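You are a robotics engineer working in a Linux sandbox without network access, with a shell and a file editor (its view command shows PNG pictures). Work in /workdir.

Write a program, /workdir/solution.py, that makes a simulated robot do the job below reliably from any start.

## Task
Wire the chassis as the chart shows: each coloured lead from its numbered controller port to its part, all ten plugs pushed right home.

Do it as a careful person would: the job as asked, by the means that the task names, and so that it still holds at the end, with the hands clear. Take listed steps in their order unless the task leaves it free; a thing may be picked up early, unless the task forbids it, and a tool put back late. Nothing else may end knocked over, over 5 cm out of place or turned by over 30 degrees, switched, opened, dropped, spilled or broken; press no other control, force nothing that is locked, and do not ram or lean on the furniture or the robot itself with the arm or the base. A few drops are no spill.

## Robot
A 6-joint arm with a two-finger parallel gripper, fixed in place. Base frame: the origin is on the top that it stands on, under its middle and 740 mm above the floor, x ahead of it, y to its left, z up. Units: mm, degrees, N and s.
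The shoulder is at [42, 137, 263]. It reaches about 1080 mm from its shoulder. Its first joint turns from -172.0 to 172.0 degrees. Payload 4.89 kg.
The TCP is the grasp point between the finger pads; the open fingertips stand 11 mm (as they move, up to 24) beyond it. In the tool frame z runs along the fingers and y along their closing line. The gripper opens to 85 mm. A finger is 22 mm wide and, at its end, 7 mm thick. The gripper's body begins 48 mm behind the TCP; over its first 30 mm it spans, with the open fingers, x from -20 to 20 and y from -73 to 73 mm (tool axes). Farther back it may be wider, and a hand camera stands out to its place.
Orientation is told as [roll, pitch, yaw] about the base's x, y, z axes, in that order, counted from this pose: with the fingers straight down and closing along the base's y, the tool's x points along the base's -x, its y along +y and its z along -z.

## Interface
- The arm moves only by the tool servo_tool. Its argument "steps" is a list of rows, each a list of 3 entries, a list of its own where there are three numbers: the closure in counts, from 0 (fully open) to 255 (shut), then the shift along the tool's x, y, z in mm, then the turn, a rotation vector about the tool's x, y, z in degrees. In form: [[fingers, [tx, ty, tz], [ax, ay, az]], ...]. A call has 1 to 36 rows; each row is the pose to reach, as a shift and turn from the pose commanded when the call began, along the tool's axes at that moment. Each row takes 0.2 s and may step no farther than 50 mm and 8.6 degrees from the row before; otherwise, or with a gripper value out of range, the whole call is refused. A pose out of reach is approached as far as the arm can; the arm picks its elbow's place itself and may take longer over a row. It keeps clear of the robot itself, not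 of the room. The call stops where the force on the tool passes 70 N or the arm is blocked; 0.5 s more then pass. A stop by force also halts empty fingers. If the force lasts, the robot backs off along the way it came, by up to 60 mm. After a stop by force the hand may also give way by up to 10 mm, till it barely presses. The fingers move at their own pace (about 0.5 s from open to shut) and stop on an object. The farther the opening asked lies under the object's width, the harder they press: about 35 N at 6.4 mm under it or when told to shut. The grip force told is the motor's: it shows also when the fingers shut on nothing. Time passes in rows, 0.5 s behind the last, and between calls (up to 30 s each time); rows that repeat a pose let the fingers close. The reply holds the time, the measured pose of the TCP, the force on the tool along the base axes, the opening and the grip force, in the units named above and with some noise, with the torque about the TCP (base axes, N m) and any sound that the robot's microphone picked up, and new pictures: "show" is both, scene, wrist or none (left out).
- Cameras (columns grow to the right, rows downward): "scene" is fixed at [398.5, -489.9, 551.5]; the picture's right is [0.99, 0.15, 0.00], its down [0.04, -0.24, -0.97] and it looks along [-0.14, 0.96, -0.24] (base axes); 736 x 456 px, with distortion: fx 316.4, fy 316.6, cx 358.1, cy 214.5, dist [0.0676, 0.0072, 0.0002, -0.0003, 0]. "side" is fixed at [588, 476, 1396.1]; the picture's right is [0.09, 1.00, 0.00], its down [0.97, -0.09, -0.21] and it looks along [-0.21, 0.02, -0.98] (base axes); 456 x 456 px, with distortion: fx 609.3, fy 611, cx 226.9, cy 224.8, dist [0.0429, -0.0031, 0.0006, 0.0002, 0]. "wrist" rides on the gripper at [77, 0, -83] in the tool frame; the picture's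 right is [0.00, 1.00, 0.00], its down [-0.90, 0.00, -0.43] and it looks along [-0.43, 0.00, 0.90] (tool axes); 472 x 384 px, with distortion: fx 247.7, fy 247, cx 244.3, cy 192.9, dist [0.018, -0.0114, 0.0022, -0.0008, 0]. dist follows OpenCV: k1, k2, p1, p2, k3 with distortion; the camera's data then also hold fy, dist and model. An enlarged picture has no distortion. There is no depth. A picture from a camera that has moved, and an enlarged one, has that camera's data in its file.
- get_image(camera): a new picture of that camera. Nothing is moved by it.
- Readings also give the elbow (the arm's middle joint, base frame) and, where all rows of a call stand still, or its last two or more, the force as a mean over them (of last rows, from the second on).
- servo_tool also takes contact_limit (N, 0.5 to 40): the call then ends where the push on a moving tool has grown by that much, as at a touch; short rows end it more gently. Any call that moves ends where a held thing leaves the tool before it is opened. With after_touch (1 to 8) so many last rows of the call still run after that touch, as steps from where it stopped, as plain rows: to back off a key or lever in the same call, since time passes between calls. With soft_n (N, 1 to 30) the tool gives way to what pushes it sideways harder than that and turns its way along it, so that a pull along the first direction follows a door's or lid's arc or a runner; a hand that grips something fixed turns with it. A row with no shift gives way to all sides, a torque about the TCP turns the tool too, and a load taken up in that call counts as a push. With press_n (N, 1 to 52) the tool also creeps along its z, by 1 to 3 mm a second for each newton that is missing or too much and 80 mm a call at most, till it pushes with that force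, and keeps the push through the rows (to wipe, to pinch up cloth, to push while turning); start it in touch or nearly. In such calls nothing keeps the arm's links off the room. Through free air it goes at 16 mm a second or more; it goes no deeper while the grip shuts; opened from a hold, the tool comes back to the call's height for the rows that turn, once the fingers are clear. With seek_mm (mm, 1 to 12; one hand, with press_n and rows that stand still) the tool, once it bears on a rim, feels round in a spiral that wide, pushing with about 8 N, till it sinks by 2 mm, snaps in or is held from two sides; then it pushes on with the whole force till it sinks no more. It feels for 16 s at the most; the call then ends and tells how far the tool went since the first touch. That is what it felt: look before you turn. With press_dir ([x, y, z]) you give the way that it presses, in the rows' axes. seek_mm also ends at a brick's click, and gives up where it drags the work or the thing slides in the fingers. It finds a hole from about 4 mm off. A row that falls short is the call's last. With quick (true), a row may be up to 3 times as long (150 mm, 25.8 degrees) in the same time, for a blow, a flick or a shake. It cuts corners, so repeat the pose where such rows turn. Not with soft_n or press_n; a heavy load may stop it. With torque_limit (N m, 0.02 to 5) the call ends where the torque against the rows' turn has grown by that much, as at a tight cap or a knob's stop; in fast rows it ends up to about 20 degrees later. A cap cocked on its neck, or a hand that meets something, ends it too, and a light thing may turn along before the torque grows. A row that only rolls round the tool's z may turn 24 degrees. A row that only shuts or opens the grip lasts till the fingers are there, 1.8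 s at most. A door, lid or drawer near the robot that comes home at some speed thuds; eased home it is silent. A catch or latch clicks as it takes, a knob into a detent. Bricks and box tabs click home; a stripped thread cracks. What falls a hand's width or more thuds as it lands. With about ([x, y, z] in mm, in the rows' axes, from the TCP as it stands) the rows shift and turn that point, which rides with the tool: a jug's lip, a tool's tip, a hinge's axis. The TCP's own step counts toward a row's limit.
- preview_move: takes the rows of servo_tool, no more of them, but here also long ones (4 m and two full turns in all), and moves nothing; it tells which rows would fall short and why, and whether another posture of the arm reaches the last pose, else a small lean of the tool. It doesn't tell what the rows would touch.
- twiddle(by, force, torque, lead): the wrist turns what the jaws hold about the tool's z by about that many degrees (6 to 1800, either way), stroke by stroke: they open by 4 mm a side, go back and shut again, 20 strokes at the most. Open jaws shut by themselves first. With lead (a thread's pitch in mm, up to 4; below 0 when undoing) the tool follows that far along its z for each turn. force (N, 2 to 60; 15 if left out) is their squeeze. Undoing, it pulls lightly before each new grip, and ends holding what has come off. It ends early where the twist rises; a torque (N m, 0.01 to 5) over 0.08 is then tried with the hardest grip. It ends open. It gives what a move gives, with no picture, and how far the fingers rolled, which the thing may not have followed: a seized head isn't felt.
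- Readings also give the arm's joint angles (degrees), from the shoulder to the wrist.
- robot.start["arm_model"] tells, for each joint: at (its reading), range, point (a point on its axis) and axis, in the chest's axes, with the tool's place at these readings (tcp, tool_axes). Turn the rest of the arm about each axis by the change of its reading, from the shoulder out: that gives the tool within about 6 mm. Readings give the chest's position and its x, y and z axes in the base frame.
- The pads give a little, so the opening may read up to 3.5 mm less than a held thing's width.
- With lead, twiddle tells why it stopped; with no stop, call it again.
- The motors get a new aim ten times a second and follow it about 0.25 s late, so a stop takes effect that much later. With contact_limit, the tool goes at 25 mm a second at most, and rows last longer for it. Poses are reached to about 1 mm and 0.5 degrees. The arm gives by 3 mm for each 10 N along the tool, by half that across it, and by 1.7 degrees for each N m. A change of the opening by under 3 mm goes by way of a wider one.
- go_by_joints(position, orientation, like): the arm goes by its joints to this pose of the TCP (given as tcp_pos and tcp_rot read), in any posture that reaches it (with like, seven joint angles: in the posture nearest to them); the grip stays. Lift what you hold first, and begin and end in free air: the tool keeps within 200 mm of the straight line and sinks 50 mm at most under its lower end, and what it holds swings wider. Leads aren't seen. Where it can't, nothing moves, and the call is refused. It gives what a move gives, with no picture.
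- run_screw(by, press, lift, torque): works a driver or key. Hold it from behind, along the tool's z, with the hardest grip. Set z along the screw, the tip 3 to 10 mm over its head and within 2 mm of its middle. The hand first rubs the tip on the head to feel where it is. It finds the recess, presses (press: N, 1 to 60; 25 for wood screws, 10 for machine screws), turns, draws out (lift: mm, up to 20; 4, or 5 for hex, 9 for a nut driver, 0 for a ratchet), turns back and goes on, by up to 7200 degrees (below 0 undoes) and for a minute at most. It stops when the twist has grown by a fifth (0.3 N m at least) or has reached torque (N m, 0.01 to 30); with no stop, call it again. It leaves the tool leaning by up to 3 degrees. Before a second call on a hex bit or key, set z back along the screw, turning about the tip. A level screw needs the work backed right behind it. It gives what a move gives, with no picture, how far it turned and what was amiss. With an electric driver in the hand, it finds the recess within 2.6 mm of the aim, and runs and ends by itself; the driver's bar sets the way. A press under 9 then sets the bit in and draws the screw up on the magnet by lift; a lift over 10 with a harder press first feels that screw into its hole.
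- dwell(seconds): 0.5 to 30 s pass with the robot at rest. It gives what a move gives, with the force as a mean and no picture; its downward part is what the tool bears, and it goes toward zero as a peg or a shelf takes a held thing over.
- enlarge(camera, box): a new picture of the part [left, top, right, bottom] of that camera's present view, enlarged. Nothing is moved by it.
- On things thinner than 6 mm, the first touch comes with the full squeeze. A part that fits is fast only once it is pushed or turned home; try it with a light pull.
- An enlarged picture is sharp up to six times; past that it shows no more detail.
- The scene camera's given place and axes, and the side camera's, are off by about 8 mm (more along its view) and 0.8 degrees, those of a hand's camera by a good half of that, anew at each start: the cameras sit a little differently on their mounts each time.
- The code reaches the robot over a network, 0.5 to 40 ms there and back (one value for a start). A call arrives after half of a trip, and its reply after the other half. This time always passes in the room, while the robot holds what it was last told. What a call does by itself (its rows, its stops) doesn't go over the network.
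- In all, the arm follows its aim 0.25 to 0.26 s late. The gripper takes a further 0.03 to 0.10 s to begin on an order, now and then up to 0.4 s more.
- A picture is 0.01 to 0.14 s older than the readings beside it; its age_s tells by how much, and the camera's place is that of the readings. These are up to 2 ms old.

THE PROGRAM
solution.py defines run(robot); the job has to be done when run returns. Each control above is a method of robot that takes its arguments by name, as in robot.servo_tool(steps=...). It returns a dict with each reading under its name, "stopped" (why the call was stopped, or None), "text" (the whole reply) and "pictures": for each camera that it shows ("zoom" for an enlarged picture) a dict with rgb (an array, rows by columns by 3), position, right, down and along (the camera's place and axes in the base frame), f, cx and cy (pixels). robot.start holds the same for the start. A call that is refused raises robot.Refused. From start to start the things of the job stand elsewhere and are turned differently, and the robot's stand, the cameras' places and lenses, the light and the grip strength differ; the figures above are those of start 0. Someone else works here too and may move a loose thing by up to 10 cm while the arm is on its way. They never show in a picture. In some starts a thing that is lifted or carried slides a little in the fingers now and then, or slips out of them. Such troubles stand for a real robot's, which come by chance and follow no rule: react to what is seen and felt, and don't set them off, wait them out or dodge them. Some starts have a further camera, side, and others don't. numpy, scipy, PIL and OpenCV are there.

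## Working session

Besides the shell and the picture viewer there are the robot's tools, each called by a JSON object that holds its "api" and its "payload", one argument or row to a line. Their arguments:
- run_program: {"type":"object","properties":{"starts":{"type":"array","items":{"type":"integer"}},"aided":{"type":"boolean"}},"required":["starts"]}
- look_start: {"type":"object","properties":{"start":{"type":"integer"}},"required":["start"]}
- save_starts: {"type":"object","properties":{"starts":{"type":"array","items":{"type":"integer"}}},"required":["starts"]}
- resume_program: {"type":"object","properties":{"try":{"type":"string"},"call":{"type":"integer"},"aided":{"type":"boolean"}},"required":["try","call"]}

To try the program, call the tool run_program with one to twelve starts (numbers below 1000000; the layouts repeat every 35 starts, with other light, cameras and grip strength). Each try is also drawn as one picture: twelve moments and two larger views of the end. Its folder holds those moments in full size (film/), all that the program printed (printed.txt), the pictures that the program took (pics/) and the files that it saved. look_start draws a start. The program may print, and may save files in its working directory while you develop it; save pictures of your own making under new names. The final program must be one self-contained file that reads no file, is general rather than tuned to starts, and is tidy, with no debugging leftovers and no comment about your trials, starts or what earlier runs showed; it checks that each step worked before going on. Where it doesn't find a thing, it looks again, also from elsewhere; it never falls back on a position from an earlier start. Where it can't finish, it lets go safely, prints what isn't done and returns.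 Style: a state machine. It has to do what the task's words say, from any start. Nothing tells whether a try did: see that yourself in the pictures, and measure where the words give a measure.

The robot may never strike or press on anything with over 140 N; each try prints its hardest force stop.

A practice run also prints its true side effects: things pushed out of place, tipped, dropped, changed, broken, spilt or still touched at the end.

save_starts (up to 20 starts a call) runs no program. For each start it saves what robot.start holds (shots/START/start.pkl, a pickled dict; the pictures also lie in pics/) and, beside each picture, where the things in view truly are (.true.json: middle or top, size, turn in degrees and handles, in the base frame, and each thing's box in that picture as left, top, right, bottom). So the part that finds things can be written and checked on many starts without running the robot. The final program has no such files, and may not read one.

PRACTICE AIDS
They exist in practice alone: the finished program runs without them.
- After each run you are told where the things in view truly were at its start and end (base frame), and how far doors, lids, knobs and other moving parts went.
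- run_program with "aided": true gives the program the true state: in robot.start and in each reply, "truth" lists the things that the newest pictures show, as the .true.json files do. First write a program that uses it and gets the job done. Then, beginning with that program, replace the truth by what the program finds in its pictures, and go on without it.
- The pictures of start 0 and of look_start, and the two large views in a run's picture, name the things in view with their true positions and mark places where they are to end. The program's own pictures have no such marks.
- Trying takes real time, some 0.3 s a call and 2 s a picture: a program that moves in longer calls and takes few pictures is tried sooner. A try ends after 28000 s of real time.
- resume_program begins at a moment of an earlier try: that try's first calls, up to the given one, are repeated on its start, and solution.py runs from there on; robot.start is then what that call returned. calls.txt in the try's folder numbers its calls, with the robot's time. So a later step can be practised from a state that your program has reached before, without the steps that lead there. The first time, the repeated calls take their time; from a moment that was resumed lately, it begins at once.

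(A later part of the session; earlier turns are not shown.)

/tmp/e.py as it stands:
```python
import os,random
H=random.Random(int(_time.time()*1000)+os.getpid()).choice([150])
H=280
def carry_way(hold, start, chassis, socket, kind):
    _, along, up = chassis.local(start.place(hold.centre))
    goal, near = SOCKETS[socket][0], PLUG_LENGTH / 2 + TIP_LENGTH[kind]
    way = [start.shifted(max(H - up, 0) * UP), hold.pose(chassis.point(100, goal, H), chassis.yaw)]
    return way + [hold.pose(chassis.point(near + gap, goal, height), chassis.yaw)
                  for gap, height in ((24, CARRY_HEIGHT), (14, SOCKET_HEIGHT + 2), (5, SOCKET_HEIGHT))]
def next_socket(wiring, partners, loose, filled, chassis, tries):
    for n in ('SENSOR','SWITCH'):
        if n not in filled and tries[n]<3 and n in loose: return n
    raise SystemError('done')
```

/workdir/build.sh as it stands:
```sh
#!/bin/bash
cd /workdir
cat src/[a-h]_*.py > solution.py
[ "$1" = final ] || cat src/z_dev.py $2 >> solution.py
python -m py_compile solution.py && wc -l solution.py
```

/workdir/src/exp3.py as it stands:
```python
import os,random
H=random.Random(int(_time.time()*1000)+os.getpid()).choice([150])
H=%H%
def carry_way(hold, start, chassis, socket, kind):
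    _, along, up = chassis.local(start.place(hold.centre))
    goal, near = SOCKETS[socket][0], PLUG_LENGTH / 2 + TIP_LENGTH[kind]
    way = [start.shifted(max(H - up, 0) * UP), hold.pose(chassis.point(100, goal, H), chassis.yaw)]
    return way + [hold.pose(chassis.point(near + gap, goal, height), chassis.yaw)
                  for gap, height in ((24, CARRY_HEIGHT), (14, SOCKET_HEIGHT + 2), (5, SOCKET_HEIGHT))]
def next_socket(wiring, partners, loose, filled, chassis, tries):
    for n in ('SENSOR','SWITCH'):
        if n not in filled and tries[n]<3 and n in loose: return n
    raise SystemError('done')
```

{"api": "run_program", "payload": {
  "starts": [1,17,13,28],
  "aided": true
}}

```text
start 1: the program ran to its end; ended at 239 s after 113 calls; force stops 0; side effects: none; picture: runs/014_start1/film.png
truly, at the start (base frame, mm): yellow lead middle [408.0, 715.0, 3.0]; yellow plug middle [338.0, 664.0, 7.0], turned 111.0 degrees; yellow plug middle [313.0, 730.0, 7.0], turned 111.0 degrees; black lead middle [457.0, 310.0, 5.0]; black plug middle [345.0, 300.0, 7.0], turned 65.0 degrees; black plug middle [384.0, 402.0, 7.0], turned 68.0 degrees; red lead middle [377.0, 483.0, 3.0]; red plug middle [241.0, 433.0, 7.0], turned 72.0 degrees; red plug middle [292.0, 585.0, 7.0], turned 72.0 degrees; white lead middle [434.0, 219.0, 4.0]; white plug middle [344.0, 183.0, 7.0], turned 90.0 degrees; white plug middle [350.0, 245.0, 8.0], turned 99.0 degrees; blue lead middle [476.0, 795.0, 3.0]; blue plug middle [382.0, 751.0, 7.0], turned 93.0 degrees; blue plug middle [379.0, 831.0, 7.0], turned 93.0 degrees
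truly, at the end (base frame, mm): yellow lead middle [348.0, 363.0, 27.0]; yellow plug middle [227.0, 338.0, 48.0], turned 90.0 degrees; yellow plug middle [390.0, 482.0, 15.0], turned 6.0 degrees; black lead middle [445.0, 329.0, 3.0]; black plug middle [341.0, 369.0, 7.0], turned 45.0 degrees; black plug middle [384.0, 402.0, 7.0], turned 69.0 degrees; red lead middle [377.0, 483.0, 3.0]; red plug middle [241.0, 433.0, 7.0], turned 71.0 degrees; red plug middle [292.0, 585.0, 7.0], turned 72.0 degrees; white lead middle [345.0, 582.0, 18.0]; white plug middle [395.0, 446.0, 8.0], turned -164.0 degrees; white plug middle [227.0, 641.0, 48.0], turned 90.0 degrees; blue lead middle [476.0, 795.0, 3.0]; blue plug middle [382.0, 751.0, 7.0], turned 93.0 degrees; blue plug middle [379.0, 831.0, 7.0], turned 93.0 degrees; wiring chart middle [-16.0, 499.0, 133.0], turned 91.0 degrees
6, in g
    nxt=f(self,*a,**k)
  File "solution.py", line 1295, in survey
    self.socket = next_socket(self.wiring, self.partners, loose, frozenset(self.filled), self.chassis, self.tries)
                  ~~~~~~~~~~~^^^^^^^^^^^^^^^^^^^^^^^^^^^^^^^^^^^^^^^^^^^^^^^^^^^^^^^^^^^^^^^^^^^^^^^^^^^^^^^^^^^^^
  File "solution.py", line 1544, in next_socket
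    raise SystemError('done')
SystemError: done

0 setbacks; ['     !! white plug for SENSOR: it slipped out of the fingers'] 434 s

start 17: the program ran to its end; ended at 179 s after 87 calls; force stops 0; side effects: none; picture: runs/014_start17/film.png
truly, at the start (base frame, mm): yellow lead middle [345.0, 730.0, 3.0]; yellow plug middle [290.0, 657.0, 7.0], turned 121.0 degrees; yellow plug middle [254.0, 716.0, 7.0], turned 121.0 degrees; black lead middle [350.0, 347.0, 4.0]; black plug middle [256.0, 283.0, 7.0], turned 97.0 degrees; black plug middle [243.0, 392.0, 7.0], turned 97.0 degrees; red lead middle [388.0, 540.0, 3.0]; red plug middle [301.0, 431.0, 7.0], turned 106.0 degrees; red plug middle [256.0, 585.0, 7.0], turned 106.0 degrees; white lead middle [435.0, 287.0, 3.0]; white plug middle [359.0, 230.0, 7.0], turned 105.0 degrees; white plug middle [341.0, 298.0, 7.0], turned 105.0 degrees; blue lead middle [381.0, 823.0, 3.0]; blue plug middle [283.0, 787.0, 7.0], turned 88.0 degrees; blue plug middle [286.0, 867.0, 7.0], turned 88.0 degrees; wiring chart middle [-33.0, 529.0, 133.0], turned 93.0 degrees
truly, at the end (base frame, mm): yellow lead middle [304.0, 442.0, 25.0]; yellow plug middle [228.0, 338.0, 49.0], turned 91.0 degrees; yellow plug middle [319.0, 592.0, 18.0], turned -6.0 degrees; black lead middle [398.0, 409.0, 3.0]; black plug middle [336.0, 385.0, 7.0], turned 77.0 degrees; black plug middle [280.0, 383.0, 7.0], turned 122.0 degrees; red lead middle [388.0, 540.0, 3.0]; red plug middle [301.0, 431.0, 7.0], turned 105.0 degrees; red plug middle [256.0, 585.0, 7.0], turned 106.0 degrees; white lead middle [337.0, 577.0, 18.0]; white plug middle [366.0, 472.0, 7.0], turned 150.0 degrees; white plug middle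 [227.0, 640.0, 48.0], turned 89.0 degrees; blue lead middle [381.0, 823.0, 3.0]; blue plug middle [283.0, 787.0, 7.0], turned 88.0 degrees; blue plug middle [286.0, 867.0, 7.0], turned 88.0 degrees
6, in g
    nxt=f(self,*a,**k)
  File "solution.py", line 1295, in survey
    self.socket = next_socket(self.wiring, self.partners, loose, frozenset(self.filled), self.chassis, self.tries)
                  ~~~~~~~~~~~^^^^^^^^^^^^^^^^^^^^^^^^^^^^^^^^^^^^^^^^^^^^^^^^^^^^^^^^^^^^^^^^^^^^^^^^^^^^^^^^^^^^^
  File "solution.py", line 1544, in next_socket
    raise SystemError('done')
SystemError: done

-1 setbacks; [] 353 s

start 13: the program ran to its end; ended at 168 s after 82 calls; force stops 0; side effects: none; picture: runs/014_start13/film.png
truly, at the start (base frame, mm): yellow lead middle [371.0, 596.0, 3.0]; yellow plug middle [284.0, 565.0, 7.0], turned 87.0 degrees; yellow plug middle [287.0, 635.0, 7.0], turned 87.0 degrees; black lead middle [394.0, 344.0, 3.0]; black plug middle [311.0, 263.0, 7.0], turned 106.0 degrees; black plug middle [281.0, 369.0, 7.0], turned 106.0 degrees; red lead middle [399.0, 527.0, 4.0]; red plug middle [290.0, 440.0, 7.0], turned 93.0 degrees; red plug middle [282.0, 600.0, 7.0], turned 93.0 degrees; white lead middle [421.0, 193.0, 3.0]; white plug middle [337.0, 151.0, 7.0], turned 95.0 degrees; white plug middle [331.0, 221.0, 7.0], turned 95.0 degrees; blue lead middle [397.0, 807.0, 3.0]; blue plug middle [310.0, 750.0, 7.0], turned 100.0 degrees; blue plug middle [295.0, 829.0, 7.0], turned 100.0 degrees; wiring chart middle [-22.0, 455.0, 133.0], turned 91.0 degrees
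truly, at the end (base frame, mm): yellow lead middle [335.0, 389.0, 21.0]; yellow plug middle [228.0, 338.0, 49.0], turned 90.0 degrees; yellow plug middle [328.0, 514.0, 10.0], turned -62.0 degrees; black lead middle [394.0, 344.0, 3.0]; black plug middle [311.0, 263.0, 7.0], turned 107.0 degrees; black plug middle [281.0, 369.0, 7.0], turned 106.0 degrees; red lead middle [397.0, 501.0, 5.0]; red plug middle [290.0, 439.0, 7.0], turned 93.0 degrees; red plug middle [312.0, 465.0, 10.0], turned 139.0 degrees; white lead middle [350.0, 612.0, 21.0]; white plug middle [376.0, 489.0, 8.0], turned 174.0 degrees; white plug middle [228.0, 641.0, 49.0], turned 90.0 degrees; blue lead middle [397.0, 807.0, 3.0]; blue plug middle [310.0, 750.0, 7.0], turned 100.0 degrees; blue plug middle [295.0, 829.0, 7.0], turned 100.0 degrees
6, in g
    nxt=f(self,*a,**k)
  File "solution.py", line 1295, in survey
    self.socket = next_socket(self.wiring, self.partners, loose, frozenset(self.filled), self.chassis, self.tries)
                  ~~~~~~~~~~~^^^^^^^^^^^^^^^^^^^^^^^^^^^^^^^^^^^^^^^^^^^^^^^^^^^^^^^^^^^^^^^^^^^^^^^^^^^^^^^^^^^^^
  File "solution.py", line 1544, in next_socket
    raise SystemError('done')
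SystemError: done

-1 setbacks; [] 315 s

start 28: the program ran to its end; ended at 213 s after 110 calls; force stops 0; side effects: none; picture: runs/014_start28/film.png
truly, at the start (base frame, mm): yellow lead middle [417.0, 626.0, 3.0]; yellow plug middle [328.0, 648.0, 7.0], turned 54.0 degrees; yellow plug middle [369.0, 705.0, 7.0], turned 54.0 degrees; black lead middle [359.0, 280.0, 4.0]; black plug middle [257.0, 223.0, 7.0], turned 92.0 degrees; black plug middle [258.0, 329.0, 8.0], turned 95.0 degrees; red lead middle [392.0, 410.0, 5.0]; red plug middle [261.0, 376.0, 7.0], turned 70.0 degrees; red plug middle [312.0, 524.0, 7.0], turned 70.0 degrees; white lead middle [409.0, 185.0, 4.0]; white plug middle [316.0, 169.0, 7.0], turned 78.0 degrees; white plug middle [331.0, 237.0, 7.0], turned 77.0 degrees; blue lead middle [369.0, 759.0, 3.0]; blue plug middle [260.0, 742.0, 7.0], turned 68.0 degrees; blue plug middle [290.0, 816.0, 7.0], turned 68.0 degrees; wiring chart middle [-43.0, 581.0, 133.0], turned 86.0 degrees
truly, at the end (base frame, mm): yellow lead middle [342.0, 384.0, 20.0]; yellow plug middle [228.0, 338.0, 49.0], turned 90.0 degrees; yellow plug middle [357.0, 509.0, 13.0], turned 15.0 degrees; black lead middle [360.0, 293.0, 4.0]; black plug middle [258.0, 224.0, 7.0], turned 95.0 degrees; black plug middle [262.0, 332.0, 7.0], turned 106.0 degrees; red lead middle [394.0, 420.0, 4.0]; red plug middle [257.0, 377.0, 7.0], turned 78.0 degrees; red plug middle [311.0, 524.0, 7.0], turned 72.0 degrees; white lead middle [348.0, 606.0, 16.0]; white plug middle [374.0, 479.0, 7.0], turned 172.0 degrees; white plug middle [228.0, 642.0, 47.0], turned 91.0 degrees; blue lead middle [369.0, 759.0, 3.0]; blue plug middle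 [260.0, 742.0, 7.0], turned 68.0 degrees; blue plug middle [290.0, 816.0, 7.0], turned 68.0 degrees
6, in g
    nxt=f(self,*a,**k)
  File "solution.py", line 1295, in survey
    self.socket = next_socket(self.wiring, self.partners, loose, frozenset(self.filled), self.chassis, self.tries)
                  ~~~~~~~~~~~^^^^^^^^^^^^^^^^^^^^^^^^^^^^^^^^^^^^^^^^^^^^^^^^^^^^^^^^^^^^^^^^^^^^^^^^^^^^^^^^^^^^^
  File "solution.py", line 1544, in next_socket
    raise SystemError('done')
SystemError: done

-1 setbacks; [] 407 s
```

```bash
cd /workdir && sed 's/%H%/280/' src/exp3.py > /tmp/e.py; ./build.sh x /tmp/e.py
```

```text
1544 solution.py
```

{"api": "run_program", "payload": {
  "starts": [1,17,13,28],
  "aided": true
}}

```text
start 1: the program ran to its end; ended at 229 s after 102 calls; force stops 0; side effects: none; picture: runs/015_start1/film.png
truly, at the start (base frame, mm): yellow lead middle [408.0, 715.0, 3.0]; yellow plug middle [338.0, 664.0, 7.0], turned 111.0 degrees; yellow plug middle [313.0, 730.0, 7.0], turned 111.0 degrees; black lead middle [457.0, 310.0, 5.0]; black plug middle [345.0, 300.0, 7.0], turned 65.0 degrees; black plug middle [384.0, 402.0, 7.0], turned 68.0 degrees; red lead middle [377.0, 483.0, 3.0]; red plug middle [241.0, 433.0, 7.0], turned 72.0 degrees; red plug middle [292.0, 585.0, 7.0], turned 72.0 degrees; white lead middle [434.0, 219.0, 4.0]; white plug middle [344.0, 183.0, 7.0], turned 90.0 degrees; white plug middle [350.0, 245.0, 8.0], turned 99.0 degrees; blue lead middle [476.0, 795.0, 3.0]; blue plug middle [382.0, 751.0, 7.0], turned 93.0 degrees; blue plug middle [379.0, 831.0, 7.0], turned 93.0 degrees
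truly, at the end (base frame, mm): yellow lead middle [334.0, 299.0, 23.0]; yellow plug middle [227.0, 338.0, 48.0], turned 90.0 degrees; yellow plug middle [380.0, 375.0, 7.0], turned 28.0 degrees; black lead middle [456.0, 311.0, 3.0]; black plug middle [345.0, 309.0, 7.0], turned 61.0 degrees; black plug middle [384.0, 402.0, 7.0], turned 67.0 degrees; red lead middle [377.0, 482.0, 3.0]; red plug middle [241.0, 433.0, 7.0], turned 72.0 degrees; red plug middle [292.0, 585.0, 7.0], turned 70.0 degrees; white lead middle [346.0, 669.0, 18.0]; white plug middle [410.0, 579.0, 7.0], turned -172.0 degrees; white plug middle [227.0, 641.0, 49.0], turned 90.0 degrees; blue lead middle [476.0, 795.0, 3.0]; blue plug middle [382.0, 751.0, 7.0], turned 92.0 degrees; blue plug middle [379.0, 831.0, 7.0], turned 93.0 degrees
6, in g
    nxt=f(self,*a,**k)
  File "solution.py", line 1295, in survey
    self.socket = next_socket(self.wiring, self.partners, loose, frozenset(self.filled), self.chassis, self.tries)
                  ~~~~~~~~~~~^^^^^^^^^^^^^^^^^^^^^^^^^^^^^^^^^^^^^^^^^^^^^^^^^^^^^^^^^^^^^^^^^^^^^^^^^^^^^^^^^^^^^
  File "solution.py", line 1544, in next_socket
    raise SystemError('done')
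SystemError: done

0 setbacks; ['     !! yellow plug for SWITCH: it slipped out of the fingers'] 433 s

start 17: the program ran to its end; ended at 260 s after 127 calls; force stops 0; side effects: none; picture: runs/015_start17/film.png
truly, at the start (base frame, mm): yellow lead middle [345.0, 730.0, 3.0]; yellow plug middle [290.0, 657.0, 7.0], turned 121.0 degrees; yellow plug middle [254.0, 716.0, 7.0], turned 121.0 degrees; black lead middle [350.0, 347.0, 4.0]; black plug middle [256.0, 283.0, 7.0], turned 97.0 degrees; black plug middle [243.0, 392.0, 7.0], turned 97.0 degrees; red lead middle [388.0, 540.0, 3.0]; red plug middle [301.0, 431.0, 7.0], turned 106.0 degrees; red plug middle [256.0, 585.0, 7.0], turned 106.0 degrees; white lead middle [435.0, 287.0, 3.0]; white plug middle [359.0, 230.0, 7.0], turned 105.0 degrees; white plug middle [341.0, 298.0, 7.0], turned 105.0 degrees; blue lead middle [381.0, 823.0, 3.0]; blue plug middle [283.0, 787.0, 7.0], turned 88.0 degrees; blue plug middle [286.0, 867.0, 7.0], turned 88.0 degrees; wiring chart middle [-33.0, 529.0, 133.0], turned 93.0 degrees
truly, at the end (base frame, mm): yellow lead middle [342.0, 315.0, 21.0]; yellow plug middle [228.0, 338.0, 49.0], turned 90.0 degrees; yellow plug middle [369.0, 403.0, 8.0], turned 20.0 degrees; black lead middle [399.0, 365.0, 3.0]; black plug middle [335.0, 281.0, 7.0], turned 110.0 degrees; black plug middle [274.0, 383.0, 7.0], turned 105.0 degrees; red lead middle [389.0, 539.0, 3.0]; red plug middle [301.0, 431.0, 7.0], turned 106.0 degrees; red plug middle [257.0, 585.0, 7.0], turned 101.0 degrees; white lead middle [351.0, 634.0, 19.0]; white plug middle [384.0, 523.0, 7.0], turned 175.0 degrees; white plug middle [227.0, 641.0, 48.0], turned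 90.0 degrees; blue lead middle [381.0, 823.0, 3.0]; blue plug middle [283.0, 787.0, 7.0], turned 88.0 degrees; blue plug middle [286.0, 867.0, 7.0], turned 88.0 degrees
6, in g
    nxt=f(self,*a,**k)
  File "solution.py", line 1295, in survey
    self.socket = next_socket(self.wiring, self.partners, loose, frozenset(self.filled), self.chassis, self.tries)
                  ~~~~~~~~~~~^^^^^^^^^^^^^^^^^^^^^^^^^^^^^^^^^^^^^^^^^^^^^^^^^^^^^^^^^^^^^^^^^^^^^^^^^^^^^^^^^^^^^
  File "solution.py", line 1544, in next_socket
    raise SystemError('done')
SystemError: done

0 setbacks; ['     !! white plug for SENSOR: it slipped out of the fingers'] 493 s

start 13: the program ran to its end; ended at 196 s after 82 calls; force stops 0; side effects: none; picture: runs/015_start13/film.png
truly, at the start (base frame, mm): yellow lead middle [371.0, 596.0, 3.0]; yellow plug middle [284.0, 565.0, 7.0], turned 87.0 degrees; yellow plug middle [287.0, 635.0, 7.0], turned 87.0 degrees; black lead middle [394.0, 344.0, 3.0]; black plug middle [311.0, 263.0, 7.0], turned 106.0 degrees; black plug middle [281.0, 369.0, 7.0], turned 106.0 degrees; red lead middle [399.0, 527.0, 4.0]; red plug middle [290.0, 440.0, 7.0], turned 93.0 degrees; red plug middle [282.0, 600.0, 7.0], turned 93.0 degrees; white lead middle [421.0, 193.0, 3.0]; white plug middle [337.0, 151.0, 7.0], turned 95.0 degrees; white plug middle [331.0, 221.0, 7.0], turned 95.0 degrees; blue lead middle [397.0, 807.0, 3.0]; blue plug middle [310.0, 750.0, 7.0], turned 100.0 degrees; blue plug middle [295.0, 829.0, 7.0], turned 100.0 degrees; wiring chart middle [-22.0, 455.0, 133.0], turned 91.0 degrees
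truly, at the end (base frame, mm): yellow lead middle [343.0, 301.0, 30.0]; yellow plug middle [228.0, 338.0, 49.0], turned 90.0 degrees; yellow plug middle [385.0, 373.0, 11.0], turned -59.0 degrees; black lead middle [394.0, 344.0, 3.0]; black plug middle [311.0, 263.0, 7.0], turned 106.0 degrees; black plug middle [281.0, 369.0, 7.0], turned 106.0 degrees; red lead middle [403.0, 511.0, 3.0]; red plug middle [290.0, 440.0, 7.0], turned 90.0 degrees; red plug middle [288.0, 572.0, 7.0], turned 95.0 degrees; white lead middle [333.0, 617.0, 19.0]; white plug middle [295.0, 520.0, 7.0], turned 133.0 degrees; white plug middle [228.0, 641.0, 48.0], turned 91.0 degrees; blue lead middle [397.0, 807.0, 3.0]; blue plug middle [310.0, 750.0, 7.0], turned 100.0 degrees; blue plug middle [295.0, 829.0, 7.0], turned 100.0 degrees
6, in g
    nxt=f(self,*a,**k)
  File "solution.py", line 1295, in survey
    self.socket = next_socket(self.wiring, self.partners, loose, frozenset(self.filled), self.chassis, self.tries)
                  ~~~~~~~~~~~^^^^^^^^^^^^^^^^^^^^^^^^^^^^^^^^^^^^^^^^^^^^^^^^^^^^^^^^^^^^^^^^^^^^^^^^^^^^^^^^^^^^^
  File "solution.py", line 1544, in next_socket
    raise SystemError('done')
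SystemError: done

-1 setbacks; [] 372 s

start 28: the program ran to its end; ended at 188 s after 85 calls; force stops 0; side effects: none; picture: runs/015_start28/film.png
truly, at the start (base frame, mm): yellow lead middle [417.0, 626.0, 3.0]; yellow plug middle [328.0, 648.0, 7.0], turned 54.0 degrees; yellow plug middle [369.0, 705.0, 7.0], turned 54.0 degrees; black lead middle [359.0, 280.0, 4.0]; black plug middle [257.0, 223.0, 7.0], turned 92.0 degrees; black plug middle [258.0, 329.0, 8.0], turned 95.0 degrees; red lead middle [392.0, 410.0, 5.0]; red plug middle [261.0, 376.0, 7.0], turned 70.0 degrees; red plug middle [312.0, 524.0, 7.0], turned 70.0 degrees; white lead middle [409.0, 185.0, 4.0]; white plug middle [316.0, 169.0, 7.0], turned 78.0 degrees; white plug middle [331.0, 237.0, 7.0], turned 77.0 degrees; blue lead middle [369.0, 759.0, 3.0]; blue plug middle [260.0, 742.0, 7.0], turned 68.0 degrees; blue plug middle [290.0, 816.0, 7.0], turned 68.0 degrees; wiring chart middle [-43.0, 581.0, 133.0], turned 86.0 degrees
truly, at the end (base frame, mm): yellow lead middle [344.0, 317.0, 24.0]; yellow plug middle [228.0, 338.0, 49.0], turned 90.0 degrees; yellow plug middle [378.0, 407.0, 8.0], turned 18.0 degrees; black lead middle [359.0, 281.0, 4.0]; black plug middle [257.0, 223.0, 7.0], turned 91.0 degrees; black plug middle [258.0, 329.0, 7.0], turned 96.0 degrees; red lead middle [392.0, 410.0, 4.0]; red plug middle [261.0, 376.0, 7.0], turned 70.0 degrees; red plug middle [312.0, 524.0, 7.0], turned 70.0 degrees; white lead middle [356.0, 641.0, 17.0]; white plug middle [425.0, 536.0, 7.0], turned -166.0 degrees; white plug middle [227.0, 641.0, 48.0], turned 90.0 degrees; blue lead middle [369.0, 758.0, 3.0]; blue plug middle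 [260.0, 742.0, 7.0], turned 68.0 degrees; blue plug middle [290.0, 816.0, 7.0], turned 68.0 degrees
6, in g
    nxt=f(self,*a,**k)
  File "solution.py", line 1295, in survey
    self.socket = next_socket(self.wiring, self.partners, loose, frozenset(self.filled), self.chassis, self.tries)
                  ~~~~~~~~~~~^^^^^^^^^^^^^^^^^^^^^^^^^^^^^^^^^^^^^^^^^^^^^^^^^^^^^^^^^^^^^^^^^^^^^^^^^^^^^^^^^^^^^
  File "solution.py", line 1544, in next_socket
    raise SystemError('done')
SystemError: done

-1 setbacks; [] 352 s
```

```bash
cd /workdir && ls && wc -l src/*.py && cat build.sh && cat src/a_head.py src/b_arm.py
```

```text
__pycache__
build.sh
pics
runs
shots
solution.py
src
src_012
start0
tools
view
   69 src/a_head.py
  155 src/b_arm.py
   87 src/c_cam.py
  112 src/d_chassis.py
   16 src/dev_log.py
  244 src/e_plugs.py
   30 src/exp1.py
   87 src/exp2.py
   13 src/exp3.py
  101 src/f_cables.py
  261 src/f_grasp.py
   87 src/g_chart.py
  353 src/h_job.py
   62 src/z_dev.py
 1677 total
#!/bin/bash
cd /workdir
cat src/[a-h]_*.py > solution.py
[ "$1" = final ] || cat src/z_dev.py $2 >> solution.py
python -m py_compile solution.py && wc -l solution.py
"""Wire the chassis as its chart shows.

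All seeing is done with the wrist camera, which is first calibrated on the row of sockets.
The job is a state machine (class Job); each state checks its own result and names the next.
Units: mm, degrees, N.
"""
import itertools
from collections import Counter
from dataclasses import dataclass, replace
from functools import lru_cache

import cv2
import numpy as np
from scipy import ndimage
from scipy.optimize import least_squares, minimize
from scipy.sparse.csgraph import connected_components
from scipy.spatial.distance import cdist
from scipy.spatial.transform import Rotation

# ------------------------------------------------------------------ the parts

# Each socket's place along the chassis' front, counted from port 3, and its kind.
SOCKETS = {
    "FAN": (-242.0, "round"), "SWITCH": (-160.0, "flat"),
    1: (-72.0, "flat"), 2: (-36.0, "round"), 3: (0.0, "round"), 4: (36.0, "flat"), 5: (72.0, "flat"),
    "SENSOR": (143.0, "flat"), "DISPLAY": (213.0, "flat"), "POWER": (293.0, "round"),
}
SOCKET_HEIGHT = 48.0
HOLE_AREA = {"round": 33.0, "flat": 117.0}

# The chassis' bulk as ranges (before its front, along it, above the bench): the parts and the tray.
CHASSIS_BULK = (((-120, 1), (-295, 338), (0, 114)), ((-120, 12), (-335, 375), (0, 20)))

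# Each lead's kind of plug and its cable's length.
LEADS = {"yellow": ("flat", 230.0), "white": ("flat", 230.0), "blue": ("flat", 260.0),
         "black": ("round", 330.0), "red": ("round", 370.0)}
PLUG_LENGTH, PLUG_HEIGHT, RELIEF_LENGTH, CABLE_RADIUS = 28.0, 14.0, 10.0, 1.9
PLUG_WIDTH = {"round": 14.0, "flat": 17.0}
TIP_LENGTH = {"round": 10.0, "flat": 13.0}

UP = np.array([0.0, 0.0, 1.0])


def heading(angle):
    """The level unit vector at this angle from the base's x."""
    return np.array([np.cos(np.radians(angle)), np.sin(np.radians(angle)), 0.0])


def wrap(angle):
    return (angle + 180.0) % 360.0 - 180.0


def ramp(value, zero, one):
    return np.clip((value - zero) / (one - zero), 0, 1)


def corners(ranges):
    return np.array(list(itertools.product(*ranges)), float)


def turn(yaw, roll, pitch):
    return Rotation.from_euler("ZXY", [yaw, roll, pitch], degrees=True).as_matrix()


def angles_of(matrix):
    """Yaw, roll and pitch as `turn` takes them."""
    return Rotation.from_matrix(matrix).as_euler("ZXY", degrees=True)


# ------------------------------------------------------------------ the arm

FINGERS_DOWN = np.diag([1.0, -1.0, -1.0])
ARM_ROOT = np.array([60.0, 0.0, 263.0])
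SHOULDER_SIDE, UPPER_ARM, FOREARM = 138.0, 425.0, 392.0
WRIST_BACK, WRIST_SIDE, WRIST_LINK = 242.0, 134.0, 100.0
ROLL_JOINT_LIMIT = 170.0
EASY_REACH = 860.0
ELBOW_LIMIT = -72.0  # a wall stands close behind the robot
OPEN, SHUT = 85.0, 0.0
FINGER_REACH, FINGER_HALF_WIDTH, PAD_THICKNESS, FINGER_THICKNESS = 24.0, 11.0, 7.0, 14.0


def finger_boxes(opening):
    """The pads, their backings and the knuckles, as ranges along the tool's axes."""
    end = FINGER_REACH - 13 * (opening / OPEN) ** 2
    half, gap = FINGER_HALF_WIDTH, opening / 2
    one = [((-half, half), (gap, gap + PAD_THICKNESS), (end - 38, end)),
           ((-half, half), (gap, gap + FINGER_THICKNESS), (end - 38, end - 8)),
           ((-19, 19), (gap, gap + 26), (-48, end - 38))]
    return one + [(x, (-y[1], -y[0]), z) for x, y, z in one]


@dataclass(frozen=True)
class Pose:
    """A pose of the TCP. The camera stands out toward `yaw`, which counts on through whole turns;
    `tilt` leans the hand toward the camera's side and `roll` across that."""
    pos: np.ndarray
    yaw: float
    tilt: float = 0.0
    roll: float = 0.0

    @property
    def axes(self):
        return turn(self.yaw, self.roll, self.tilt) @ FINGERS_DOWN

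    def place(self, points):
        """Where points given in the tool's frame lie."""
        return self.pos + points @ self.axes.T

    def shifted(self, by):
        return replace(self, pos=self.pos + by)

    def at_height(self, z):
        return replace(self, pos=np.array([self.pos[0], self.pos[1], z]))

    def toward(self, other, share):
        return Pose(self.pos + share * (other.pos - self.pos), self.yaw + share * (other.yaw - self.yaw),
                    self.tilt + share * (other.tilt - self.tilt), self.roll + share * (other.roll - self.roll))

    def posture(self):
        """The elbow's x and the last joint's angle in this pose; None where it is out of reach."""
        x, _, z = self.axes.T
        wrist = self.pos - WRIST_BACK * z - ARM_ROOT
        radius = np.hypot(wrist[0], wrist[1])
        if radius < 1.3 * WRIST_SIDE:
            return None
        base = np.degrees(np.arctan2(wrist[1], wrist[0]) - np.arcsin(WRIST_SIDE / radius))
        ahead, across = heading(base), heading(base + 90)
        link = np.cross(across, z)
        link /= np.linalg.norm(link)
        out, up = (wrist + WRIST_LINK * link) @ ahead, (wrist + WRIST_LINK * link)[2]
        span = np.hypot(out, up)
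        if not 130 < span < UPPER_ARM + FOREARM - 15:
            return None
        lean = np.arctan2(out, up) - np.arccos((UPPER_ARM ** 2 + span ** 2 - FOREARM ** 2) / (2 * UPPER_ARM * span))
        elbow = ARM_ROOT + SHOULDER_SIDE * across + UPPER_ARM * np.sin(lean) * ahead
        upright = base - 180 - self.yaw
        return elbow[0], upright + wrap(np.degrees(np.arctan2(np.cross(link, x) @ z, link @ x)) - upright)

    def reachable(self):
        posture = self.posture()
        return posture is not None and posture[0] > ELBOW_LIMIT and abs(posture[1]) < ROLL_JOINT_LIMIT


def rows_along(way, step=45.0, swing=8.0):
    """The poses that follow the first of `way`, at most `step` mm and `swing` degrees apart."""
    poses = []
    for a, b in zip(way, way[1:]):
        angle = np.linalg.norm([b.yaw - a.yaw, b.tilt - a.tilt, b.roll - a.roll])
        if abs(a.roll) > 3 or abs(b.roll) > 3:
            angle *= 1.3
        count = max(1, int(np.ceil(max(np.linalg.norm(b.pos - a.pos) / step, angle / swing))))
        poses += [a.toward(b, k / count) for k in range(1, count + 1)]
    return poses


def passable(way):
    return all(pose.reachable() for pose in rows_along(way, 45.0, 30.0))


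class Arm:
    """Moves through poses given in the base frame, and keeps the last readings."""

    def __init__(self, robot):
        self.robot = robot
        self.opening = OPEN
        self.read(robot.start)

    def read(self, reply):
        self.reply = reply
        rot = Rotation.from_euler("xyz", reply["tcp_rot"], degrees=True).as_matrix()
        yaw, roll, tilt = angles_of(rot @ np.diag([-1.0, 1.0, -1.0]) @ FINGERS_DOWN)
        joints = reply["joint angles"]
        upright = joints[0] - 180 - joints[-1]
        self.pose = Pose(np.array(reply["tcp_pos"], float), upright + wrap(yaw - upright), tilt, roll)
        return reply

    @property
    def width(self):
        return self.reply["grip_width"]

    @property
    def force(self):
        return np.array(self.reply.get("mean force", self.reply["force"]), float)

    def send(self, poses, **options):
        """One call through these poses. Returns why it stopped early, or None."""
        start, axes = self.pose.pos, self.pose.axes
        closure = int(round(np.clip(255 * (1 - self.opening / OPEN), 0, 255)))
        rows = [[closure, (axes.T @ (p.pos - start)).tolist(),
                 Rotation.from_matrix(axes.T @ p.axes).as_rotvec(degrees=True).tolist()] for p in poses]
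        return self.read(self.robot.servo_tool(steps=rows, show="none", **options))["stopped"]

    def move(self, *way, step=45.0, swing=8.0, rest=0, **options):
        """Go through the poses of `way` in rows of at most `step` mm and `swing` degrees, then
        stand for `rest` rows. Returns why it stopped early, or None."""
        poses = rows_along((self.pose,) + way, step, swing)
        poses += poses[-1:] * rest
        while poses:
            count = 1
            while count < min(36, len(poses)) and abs(poses[count].yaw - self.pose.yaw) < 160:
                count += 1
            stopped = self.send(poses[:count], **options)
            poses = poses[count:]
            if stopped:
                return stopped
            if poses:
                bridge = rows_along((self.pose, poses[0]), 49.0, 8.4)
                if len(bridge) > 3:
                    return "the arm fell behind"
                poses[:1] = bridge
        return None

    def settle(self, pose, within=0.5, tries=3):
        """Correct what is left of a move, till the TCP is this near the pose."""
        for _ in range(tries):
            if np.linalg.norm(pose.pos - self.pose.pos) <= within or self.move(pose, step=10.0):
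                break

    def grip(self, opening):
        self.opening = opening
        self.send([self.pose] * 3)
```

```bash
cd /workdir && cat src/h_job.py
```

```text
# ------------------------------------------------------------------ the job

SNAG_FORCE = 4.5
HOME_GAP = 1.5
MOST_TRIES, MOST_CHECKS = 14, 6
# Where the chassis is looked for: the TCP's place and the hand's tilt.
SEARCH_VIEWS = [((340, 500, 170), 35), ((400, 500, 190), 35), ((370, 380, 180), 35), ((370, 620, 180), 35),
                ((460, 500, 220), 30), ((460, 330, 220), 30), ((460, 680, 220), 30)]
# Views of the sockets that calibrate the camera: place along the chassis, height, yaw, tilt, roll.
CALIBRATION_VIEWS = [(200, 100, 25, 42, 0), (40, 105, 0, 35, -25), (0, 80, 0, 22, 0), (-40, 105, 0, 35, 25),
                     (-170, 100, -28, 42, 0)]
# The camera's places for reading the chart, before the chassis, along it and up, and the zoom.
CHART_VIEWS = [(45, 40, 385, 1.3), (10, 110, 380, 1.3), (10, -40, 380, 1.3), (80, 40, 450, 1.5), (45, 40, 385, 1.0),
               (45, 200, 400, 1.0), (45, -150, 400, 1.0)]
# Views of the bench, before the chassis and along it; the later ones serve while a plug is missing.
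SURVEY_VIEWS = [(200, -220), (200, 20), (200, 260), (290, -100), (290, 140), (270, -360), (270, 380),
                (150, -100), (150, 140)]
# The camera's places for a close look at a plug, from the plug. They keep the bench's glare away from it.
CLOSE_VIEWS = [(100, 75, 190), (185, 0, 170), (100, -75, 190)]
VIEW_SIDES = (0, -25, -50, -75, -100, -300, -270)


class Job:
    """Each state does one step, checks it and returns the next state."""

    def __init__(self, robot):
        self.arm = Arm(robot)
        self.camera = Camera(robot, self.arm)
        self.chassis = None
        self.wiring, self.partners = {}, {}
        self.filled, self.unseated = set(), set()
        self.tries, self.checks = Counter(), 0
        self.failed = {name: Counter() for name in SOCKETS}
        self.phantoms = []
        self.socket = self.plug = self.grasp = None

    # ---- helpers

    def travel(self, goal, rest=1):
        """Go to a pose, above everything on the bench. Returns why it stopped early, or None."""
        here = self.arm.pose
        way = [pose.at_height(max(pose.pos[2], CLEAR_HEIGHT)) for pose in (here, goal)]
        if not passable(way):
            way.insert(1, Pose(self.chassis.point(200, 0, 200), np.clip((here.yaw + goal.yaw) / 2, -200, -60)))
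        if way[0].pos[2] < here.pos[2] + 1:
            way.pop(0)
        return self.arm.move(*way, *([goal] if goal.pos[2] < CLEAR_HEIGHT else []), rest=rest)

    def view_from(self, pose, point, zoom):
        """An enlarged view of a point from a pose; None if the arm can't get there."""
        self.arm.opening = OPEN
        return self.camera.look_at(point, zoom) if pose.reachable() and not self.travel(pose) else None

    def sight(self, view):
        plugs = [np.vstack(seated(self.chassis, name, self.wiring[name]).pieces()[1:3]) for name in self.filled]
        return Sight(view, self.arm.width, self.chassis.bulk() + plugs)

    def close_sights(self, point, attempt):
        """Sights of a point on the bench, from the first side that the arm can take the most of them from."""
        sides = [[self.camera.pose_to_see(point, point + turn(yaw, 0, 0) @ place, yaw) for place in CLOSE_VIEWS]
                 for yaw in self.chassis.yaw + np.array([(0, -25, 25)[attempt % 3], *VIEW_SIDES])]
        poses = max(sides, key=lambda poses: sum(pose.reachable() for pose in poses))
        return [self.sight(view) for view in (self.view_from(pose, point, 2.0) for pose in poses) if view]

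    def seat_gap(self, name):
        """How far the plug in a socket stands off home; None if there is none. Doubts get a second look."""
        point, sights, gap = seated(self.chassis, name, self.wiring[name]).centre, [], None
        for along, yaw in ((-85, -90), (-150, -90), (85, -270), (150, -270)):
            place = self.chassis.point(48, SOCKETS[name][0] + along, 220)
            view = self.view_from(self.camera.pose_to_see(point, place, self.chassis.yaw + yaw), point, 2.5)
            if view:
                sights.append(Sight(view, self.arm.width, self.chassis.bulk()))
                gap = measure_gap(sights, self.chassis, name, self.wiring[name])
                if len(sights) == 2 or (gap is not None and gap < HOME_GAP):
                    break
        return gap

    def held_centre(self):
        return self.arm.pose.place(self.grasp.hold.centre)

    def holds_plug(self):
        return self.arm.opening == SHUT and self.arm.width > PLUG_HEIGHT - 3

    def let_go(self):
        """Open just enough and draw the fingers back the way they point."""
        arm = self.arm
        arm.grip(max(arm.width, PLUG_HEIGHT) + 5.5)
        back = arm.pose.shifted(-25 * arm.pose.axes[:, 2])
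        clear = back.at_height(max(back.pos[2], 105.0))
        if arm.move(back, clear, step=12.0, contact_limit=SNAG_FORCE):
            arm.move(arm.pose.shifted(-8 * UP))
            arm.grip(min(arm.opening + 20, OPEN))
            arm.move(clear, step=12.0, contact_limit=2 * SNAG_FORCE)

    def set_back(self, why):
        print(f"{self.wiring[self.socket]} plug for {self.socket}: {why}")

    # ---- states

    def locate(self):
        """Find the chassis, and calibrate the camera on its sockets."""
        arm = self.arm
        height = max(arm.pose.pos[2], 340.0)
        bearing = np.degrees(np.arctan2(*(arm.pose.pos - ARM_ROOT)[1::-1]))
        outward = replace(arm.pose, pos=ARM_ROOT + 560 * heading(bearing - np.clip(bearing - 60, -10, 10)))
        arm.move(arm.pose.at_height(height), outward.at_height(height), Pose(np.array([340.0, 500.0, 330.0]), -90))
        for place, tilt in SEARCH_VIEWS:
            arm.move(Pose(np.array(place, float), 0, tilt), rest=1)
            view = self.camera.look()
            chassis = guess_chassis(view)
            if chassis is None:
                continue
            seen = [(view, find_holes(view))]
            for along, up, yaw, tilt, roll in CALIBRATION_VIEWS:
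                pose = Pose(chassis.point(75, along, up), chassis.yaw + yaw, tilt, roll)
                if pose.reachable() and not arm.move(pose, rest=1):
                    view = self.camera.look()
                    seen.append((view, find_holes(view)))
                for within in (14, 4):
                    sightings = [(view, match_holes(view, holes, chassis, within)) for view, holes in seen]
                    chassis, misfit = fit_chassis(self.camera, chassis, sightings)
            arm.move(arm.pose.at_height(170))
            if misfit < 0.5 and sum(len(found) for _, found in sightings) >= 18:
                self.chassis = chassis
                return self.read
            self.camera.set_error(np.zeros(6))
        print("The chassis was not found.")
        return self.finish

    def read(self):
        """Read from the chart, which stands behind the chassis, which lead joins which port and part."""
        for out, along, up, zoom in CHART_VIEWS:
            point = self.chassis.point(-265, along, 115)
            pose = self.camera.pose_to_see(point, self.chassis.point(out, along, up), self.chassis.yaw, below=10)
            view = self.view_from(pose, point, zoom)
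            rows = view and read_chart(view.rgb[::-1, ::-1])
            if rows:
                for port, colour, part in rows:
                    self.wiring.update({port: colour, part: colour})
                    self.partners.update({port: part, part: port})
                return self.survey
        print("The chart could not be read.")
        return self.finish

    def survey(self):
        """Find the loose plugs and choose the one to wire next."""
        wanted = [name for name in self.wiring if name not in self.filled and self.tries[name] < MOST_TRIES]
        if not wanted:
            return self.check
        needed = Counter(self.wiring[name] for name in self.wiring if name not in self.filled)
        found = {colour: [] for colour in needed}
        first = sorted(SURVEY_VIEWS[:3], key=lambda view: view[1], reverse=self.chassis.local(self.arm.pose.pos)[1] > 0)
        self.arm.opening = OPEN
        for index, (out, along) in enumerate(first + SURVEY_VIEWS[3:]):
            if index >= 3 and all(sum(likeness > 0.6 for likeness, _ in found[colour]) >= count
                                  for colour, count in needed.items()):
                break
            poses = [Pose(self.chassis.point(out, along, 200), self.chassis.yaw + yaw, 15) for yaw in (-3, -20, -40, -65)]
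            poses = [pose for pose in poses if pose.reachable()]
            if not poses or self.travel(poses[0]):
                continue
            sight = self.sight(self.camera.look())
            for colour in found:
                fresh = [(likeness - 0.15 * sum(other.colour == colour and np.linalg.norm(other.centre - plug.centre) < 15
                                                for other in self.phantoms), plug)
                         for likeness, plug in find_plugs(sight, self.chassis, colour)]
                found[colour] = distinct(found[colour] + fresh)

        loose = {}
        for colour, plugs in found.items():
            plugs = [plug for likeness, plug in plugs[:needed[colour]] if likeness > 0.2]
            plugs.sort(key=lambda plug: self.chassis.local(plug.centre)[1])
            sockets = [name for name in SOCKETS if self.wiring[name] == colour and name not in self.filled]
            if len(plugs) == 1:
                sockets.sort(key=lambda name: np.linalg.norm(self.chassis.socket(name) - plugs[0].centre))
            loose.update((name, plug) for name, plug in zip(sockets, plugs) if name in wanted)
        if not loose:
            return self.check
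        self.socket = next_socket(self.wiring, self.partners, loose, frozenset(self.filled), self.chassis, self.tries)
        self.plug = loose[self.socket]
        self.tries[self.socket] += 1
        return self.inspect

    def inspect(self):
        """Measure the chosen plug and what lies round it, and plan the grasp."""
        chassis, rough, partner = self.chassis, self.plug, self.partners[self.socket]
        sights = self.close_sights(rough.centre, self.tries[self.socket] - 1)
        self.plug = plug = measure_plug(sights, chassis, rough) if len(sights) > 1 else None
        if plug is None:
            self.phantoms.append(rough)
            self.set_back("not there at a close look")
            return self.survey
        clutter = find_clutter(sights, chassis, plug)

        # The plug should swing round to its socket the way that leaves its cable in a plain loop.
        yaws = [chassis.yaw + wrap(plug.yaw - chassis.yaw)]
        side = np.sign(SOCKETS[self.socket][0] - SOCKETS[partner][0])
        if side * (yaws[0] - chassis.yaw) > 120:
            yaws.insert(0, yaws[0] - 360 * side)
        anchor = chassis.socket(partner) if partner in self.filled else None
        pull = plan_pull(plug, clutter, chassis, self.filled)
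        grasp = plan_grasp(plug, yaws, clutter, chassis, self.filled, self.socket, anchor, self.failed[self.socket])
        self.grasp = (pull or grasp) if self.tries[self.socket] % 5 == 0 else (grasp or pull)
        if self.grasp is None:
            self.set_back("the fingers can't get at it")
            return self.survey
        return self.take

    def take(self):
        """Bring the fingers beside the plug, or its cable, and shut them."""
        arm, grasp = self.arm, self.grasp
        arm.opening = grasp.opening
        above = grasp.way[0].shifted(-60 * grasp.way[0].axes[:, 2])
        self.failed[self.socket][grasp.manner] += 1
        if self.travel(above, rest=0):
            self.set_back("the way to it is blocked")
            return self.survey
        arm.settle(above)
        for goal in grasp.way:
            far = np.linalg.norm(goal.pos - arm.pose.pos)
            stopped = far > 4.5 and (arm.move(goal.toward(arm.pose, 4 / far), step=8.0, contact_limit=5.0)
                                     or arm.move(goal, step=1.5, contact_limit=4.0))
            if stopped and np.linalg.norm(goal.pos - arm.pose.pos) > 3.5:
                self.set_back("the fingers met something")
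                self.let_go()
                return self.survey
            if stopped:
                arm.move(arm.pose.shifted(0.8 * UP))
        centre = arm.pose.axes.T @ (self.plug.centre - arm.pose.pos) * [1, 0, 1]
        self.grasp = replace(grasp, hold=replace(grasp.hold, centre=centre))
        arm.grip(SHUT)
        widths = (2 * CABLE_RADIUS,) if grasp.manner == BY_CABLE else (PLUG_WIDTH[self.plug.kind], PLUG_HEIGHT)
        if any(abs(arm.width - width) < 1.5 for width in widths):
            return self.insert if grasp.manner == IN_SOCKET else self.draw_out
        self.set_back(f"the fingers shut to {arm.width:.1f} mm")
        self.let_go()
        return self.survey

    def draw_out(self):
        """Slide the plug out from among the other cables."""
        arm, grasp = self.arm, self.grasp
        lifted, stopped = arm.pose.shifted(DRAG_HEIGHT * UP), None
        if grasp.escape.any():
            stopped = arm.move(lifted, lifted.shifted(grasp.escape), step=10.0, contact_limit=SNAG_FORCE)
        if stopped:
            self.set_back("it caught on something")
            arm.move(arm.pose.toward(lifted, 0.5), step=10.0, contact_limit=SNAG_FORCE)
        if stopped or not grasp.free:
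            self.let_go()
            return self.survey
        return self.carry if abs(arm.width - PLUG_WIDTH[self.plug.kind]) < 1.5 else self.tip_over

    def tip_over(self):
        """Lay a flat plug that was taken by its broad sides down on one of them, before its socket."""
        hold, chassis = self.grasp.hold, self.chassis
        centre = chassis.point(150, SOCKETS[self.socket][0], 28)
        above = centre + (CARRY_HEIGHT - 28) * UP
        for roll in (58, -58) if self.tries[self.socket] % 2 else (-58, 58):
            way = [self.arm.pose.shifted((above - self.held_centre()) * UP), hold.pose(above, chassis.yaw),
                   hold.pose(above, chassis.yaw, roll=roll), hold.pose(centre, chassis.yaw, roll=roll)]
            if passable(way):
                self.arm.move(*way[:2], step=15.0, swing=6.0, contact_limit=SNAG_FORCE)
                if np.linalg.norm(self.held_centre() - above) < 10:
                    self.arm.move(*way[2:], step=15.0, contact_limit=SNAG_FORCE)
                    self.let_go()
                    return self.survey
                break
        return self.put_down

    def carry(self):
        """Bring the plug before its socket."""
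        arm = self.arm
        way = carry_way(self.grasp.hold, arm.pose, self.chassis, self.socket, self.plug.kind)
        start = arm.pose
        stopped = arm.move(*way, step=15.0, swing=6.0, contact_limit=SNAG_FORCE)
        if not self.holds_plug():
            self.set_back("it slipped out of the fingers")
            self.let_go()
            return self.survey
        if stopped:
            self.set_back("its lead caught on something")
            arm.move(arm.pose.toward(start.at_height(arm.pose.pos[2]), 0.25), step=15.0, contact_limit=SNAG_FORCE)
            return self.put_down
        arm.settle(way[-1], within=0.4)
        return self.insert

    def insert(self):
        """Feel the plug into its socket, push it home and try it with a light pull."""
        arm, out = self.arm, self.chassis.out
        arm.move(arm.pose.shifted(-(TIP_LENGTH[self.plug.kind] + 14) * out), step=2.0, contact_limit=4.0)
        if self.holds_plug():
            arm.send([arm.pose] * 3, press_n=18.0, press_dir=(arm.pose.axes.T @ -out).tolist(), seek_mm=6.0)
            arm.move(arm.pose.shifted(-10 * out), step=1.0, contact_limit=14.0)
            home = arm.pose
            fast = arm.move(home.shifted(4 * out), step=0.5, contact_limit=2.5) and (arm.pose.pos - home.pos) @ out < 1.5
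            if fast and self.holds_plug() and self.chassis.local(self.held_centre())[0] < PLUG_LENGTH / 2 + 7:
                self.filled.add(self.socket)
                self.phantoms.clear()
                self.let_go()
                return self.survey
        self.set_back("it did not go home")
        arm.move(arm.pose.shifted(35 * out), step=5.0, contact_limit=25.0)
        return self.put_down

    def put_down(self):
        """Lay the held plug on the bench in the open."""
        arm, hold = self.arm, self.grasp.hold
        self.filled.discard(self.socket)
        if self.holds_plug():
            out, along, up = self.chassis.local(self.held_centre())
            above = hold.pose(self.chassis.point(np.clip(out, 120, 200), along, up), hold.yaw(arm.pose))
            if passable([arm.pose, above]):
                arm.move(above, step=15.0, contact_limit=SNAG_FORCE)
            arm.move(arm.pose.shifted(min(PLUG_HEIGHT / 2 + 2 - up, 0) * UP), step=5.0, contact_limit=SNAG_FORCE)
        self.let_go()
        return self.survey

    def check(self):
        """Look at every socket: is its plug there, and right home?"""
        gaps = {name: self.seat_gap(name) for name in SOCKETS}
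        self.filled = {name for name, gap in gaps.items() if gap is not None}
        self.unseated = {name for name in self.filled if gaps[name] >= HOME_GAP}
        self.checks += 1
        if self.checks == MOST_CHECKS:
            return self.finish
        if self.unseated:
            self.socket = max(self.unseated, key=gaps.get)
            self.plug = seated(self.chassis, self.socket, self.wiring[self.socket], gaps[self.socket])
            return self.reseat
        return self.finish if len(self.filled) == len(SOCKETS) else self.survey

    def reseat(self):
        """Plan to take hold of a plug that is in its socket but not home, to push it again."""
        self.set_back("it is not right home")
        hold = Hold.planned(False, 15.0, 4.0, -2.0)
        self.grasp = Grasp(hold, [hold.pose(self.plug.centre, self.plug.yaw)], PLUG_WIDTH[self.plug.kind] + 6,
                           np.zeros(3), True, IN_SOCKET)
        return self.take

    def finish(self):
        """Take the hand away and tell what isn't done."""
        if self.chassis:
            self.travel(Pose(self.chassis.point(220, 0, 260), self.chassis.yaw - 3), rest=0)
        missing = [str(name) for name in SOCKETS if name not in self.filled - self.unseated]
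        print("Not done: the plugs of " + ", ".join(missing) if missing else "All ten plugs are home.")
        return None


def run(robot):
    job = Job(robot)
    state = job.locate
    while state:
        state = state()
```

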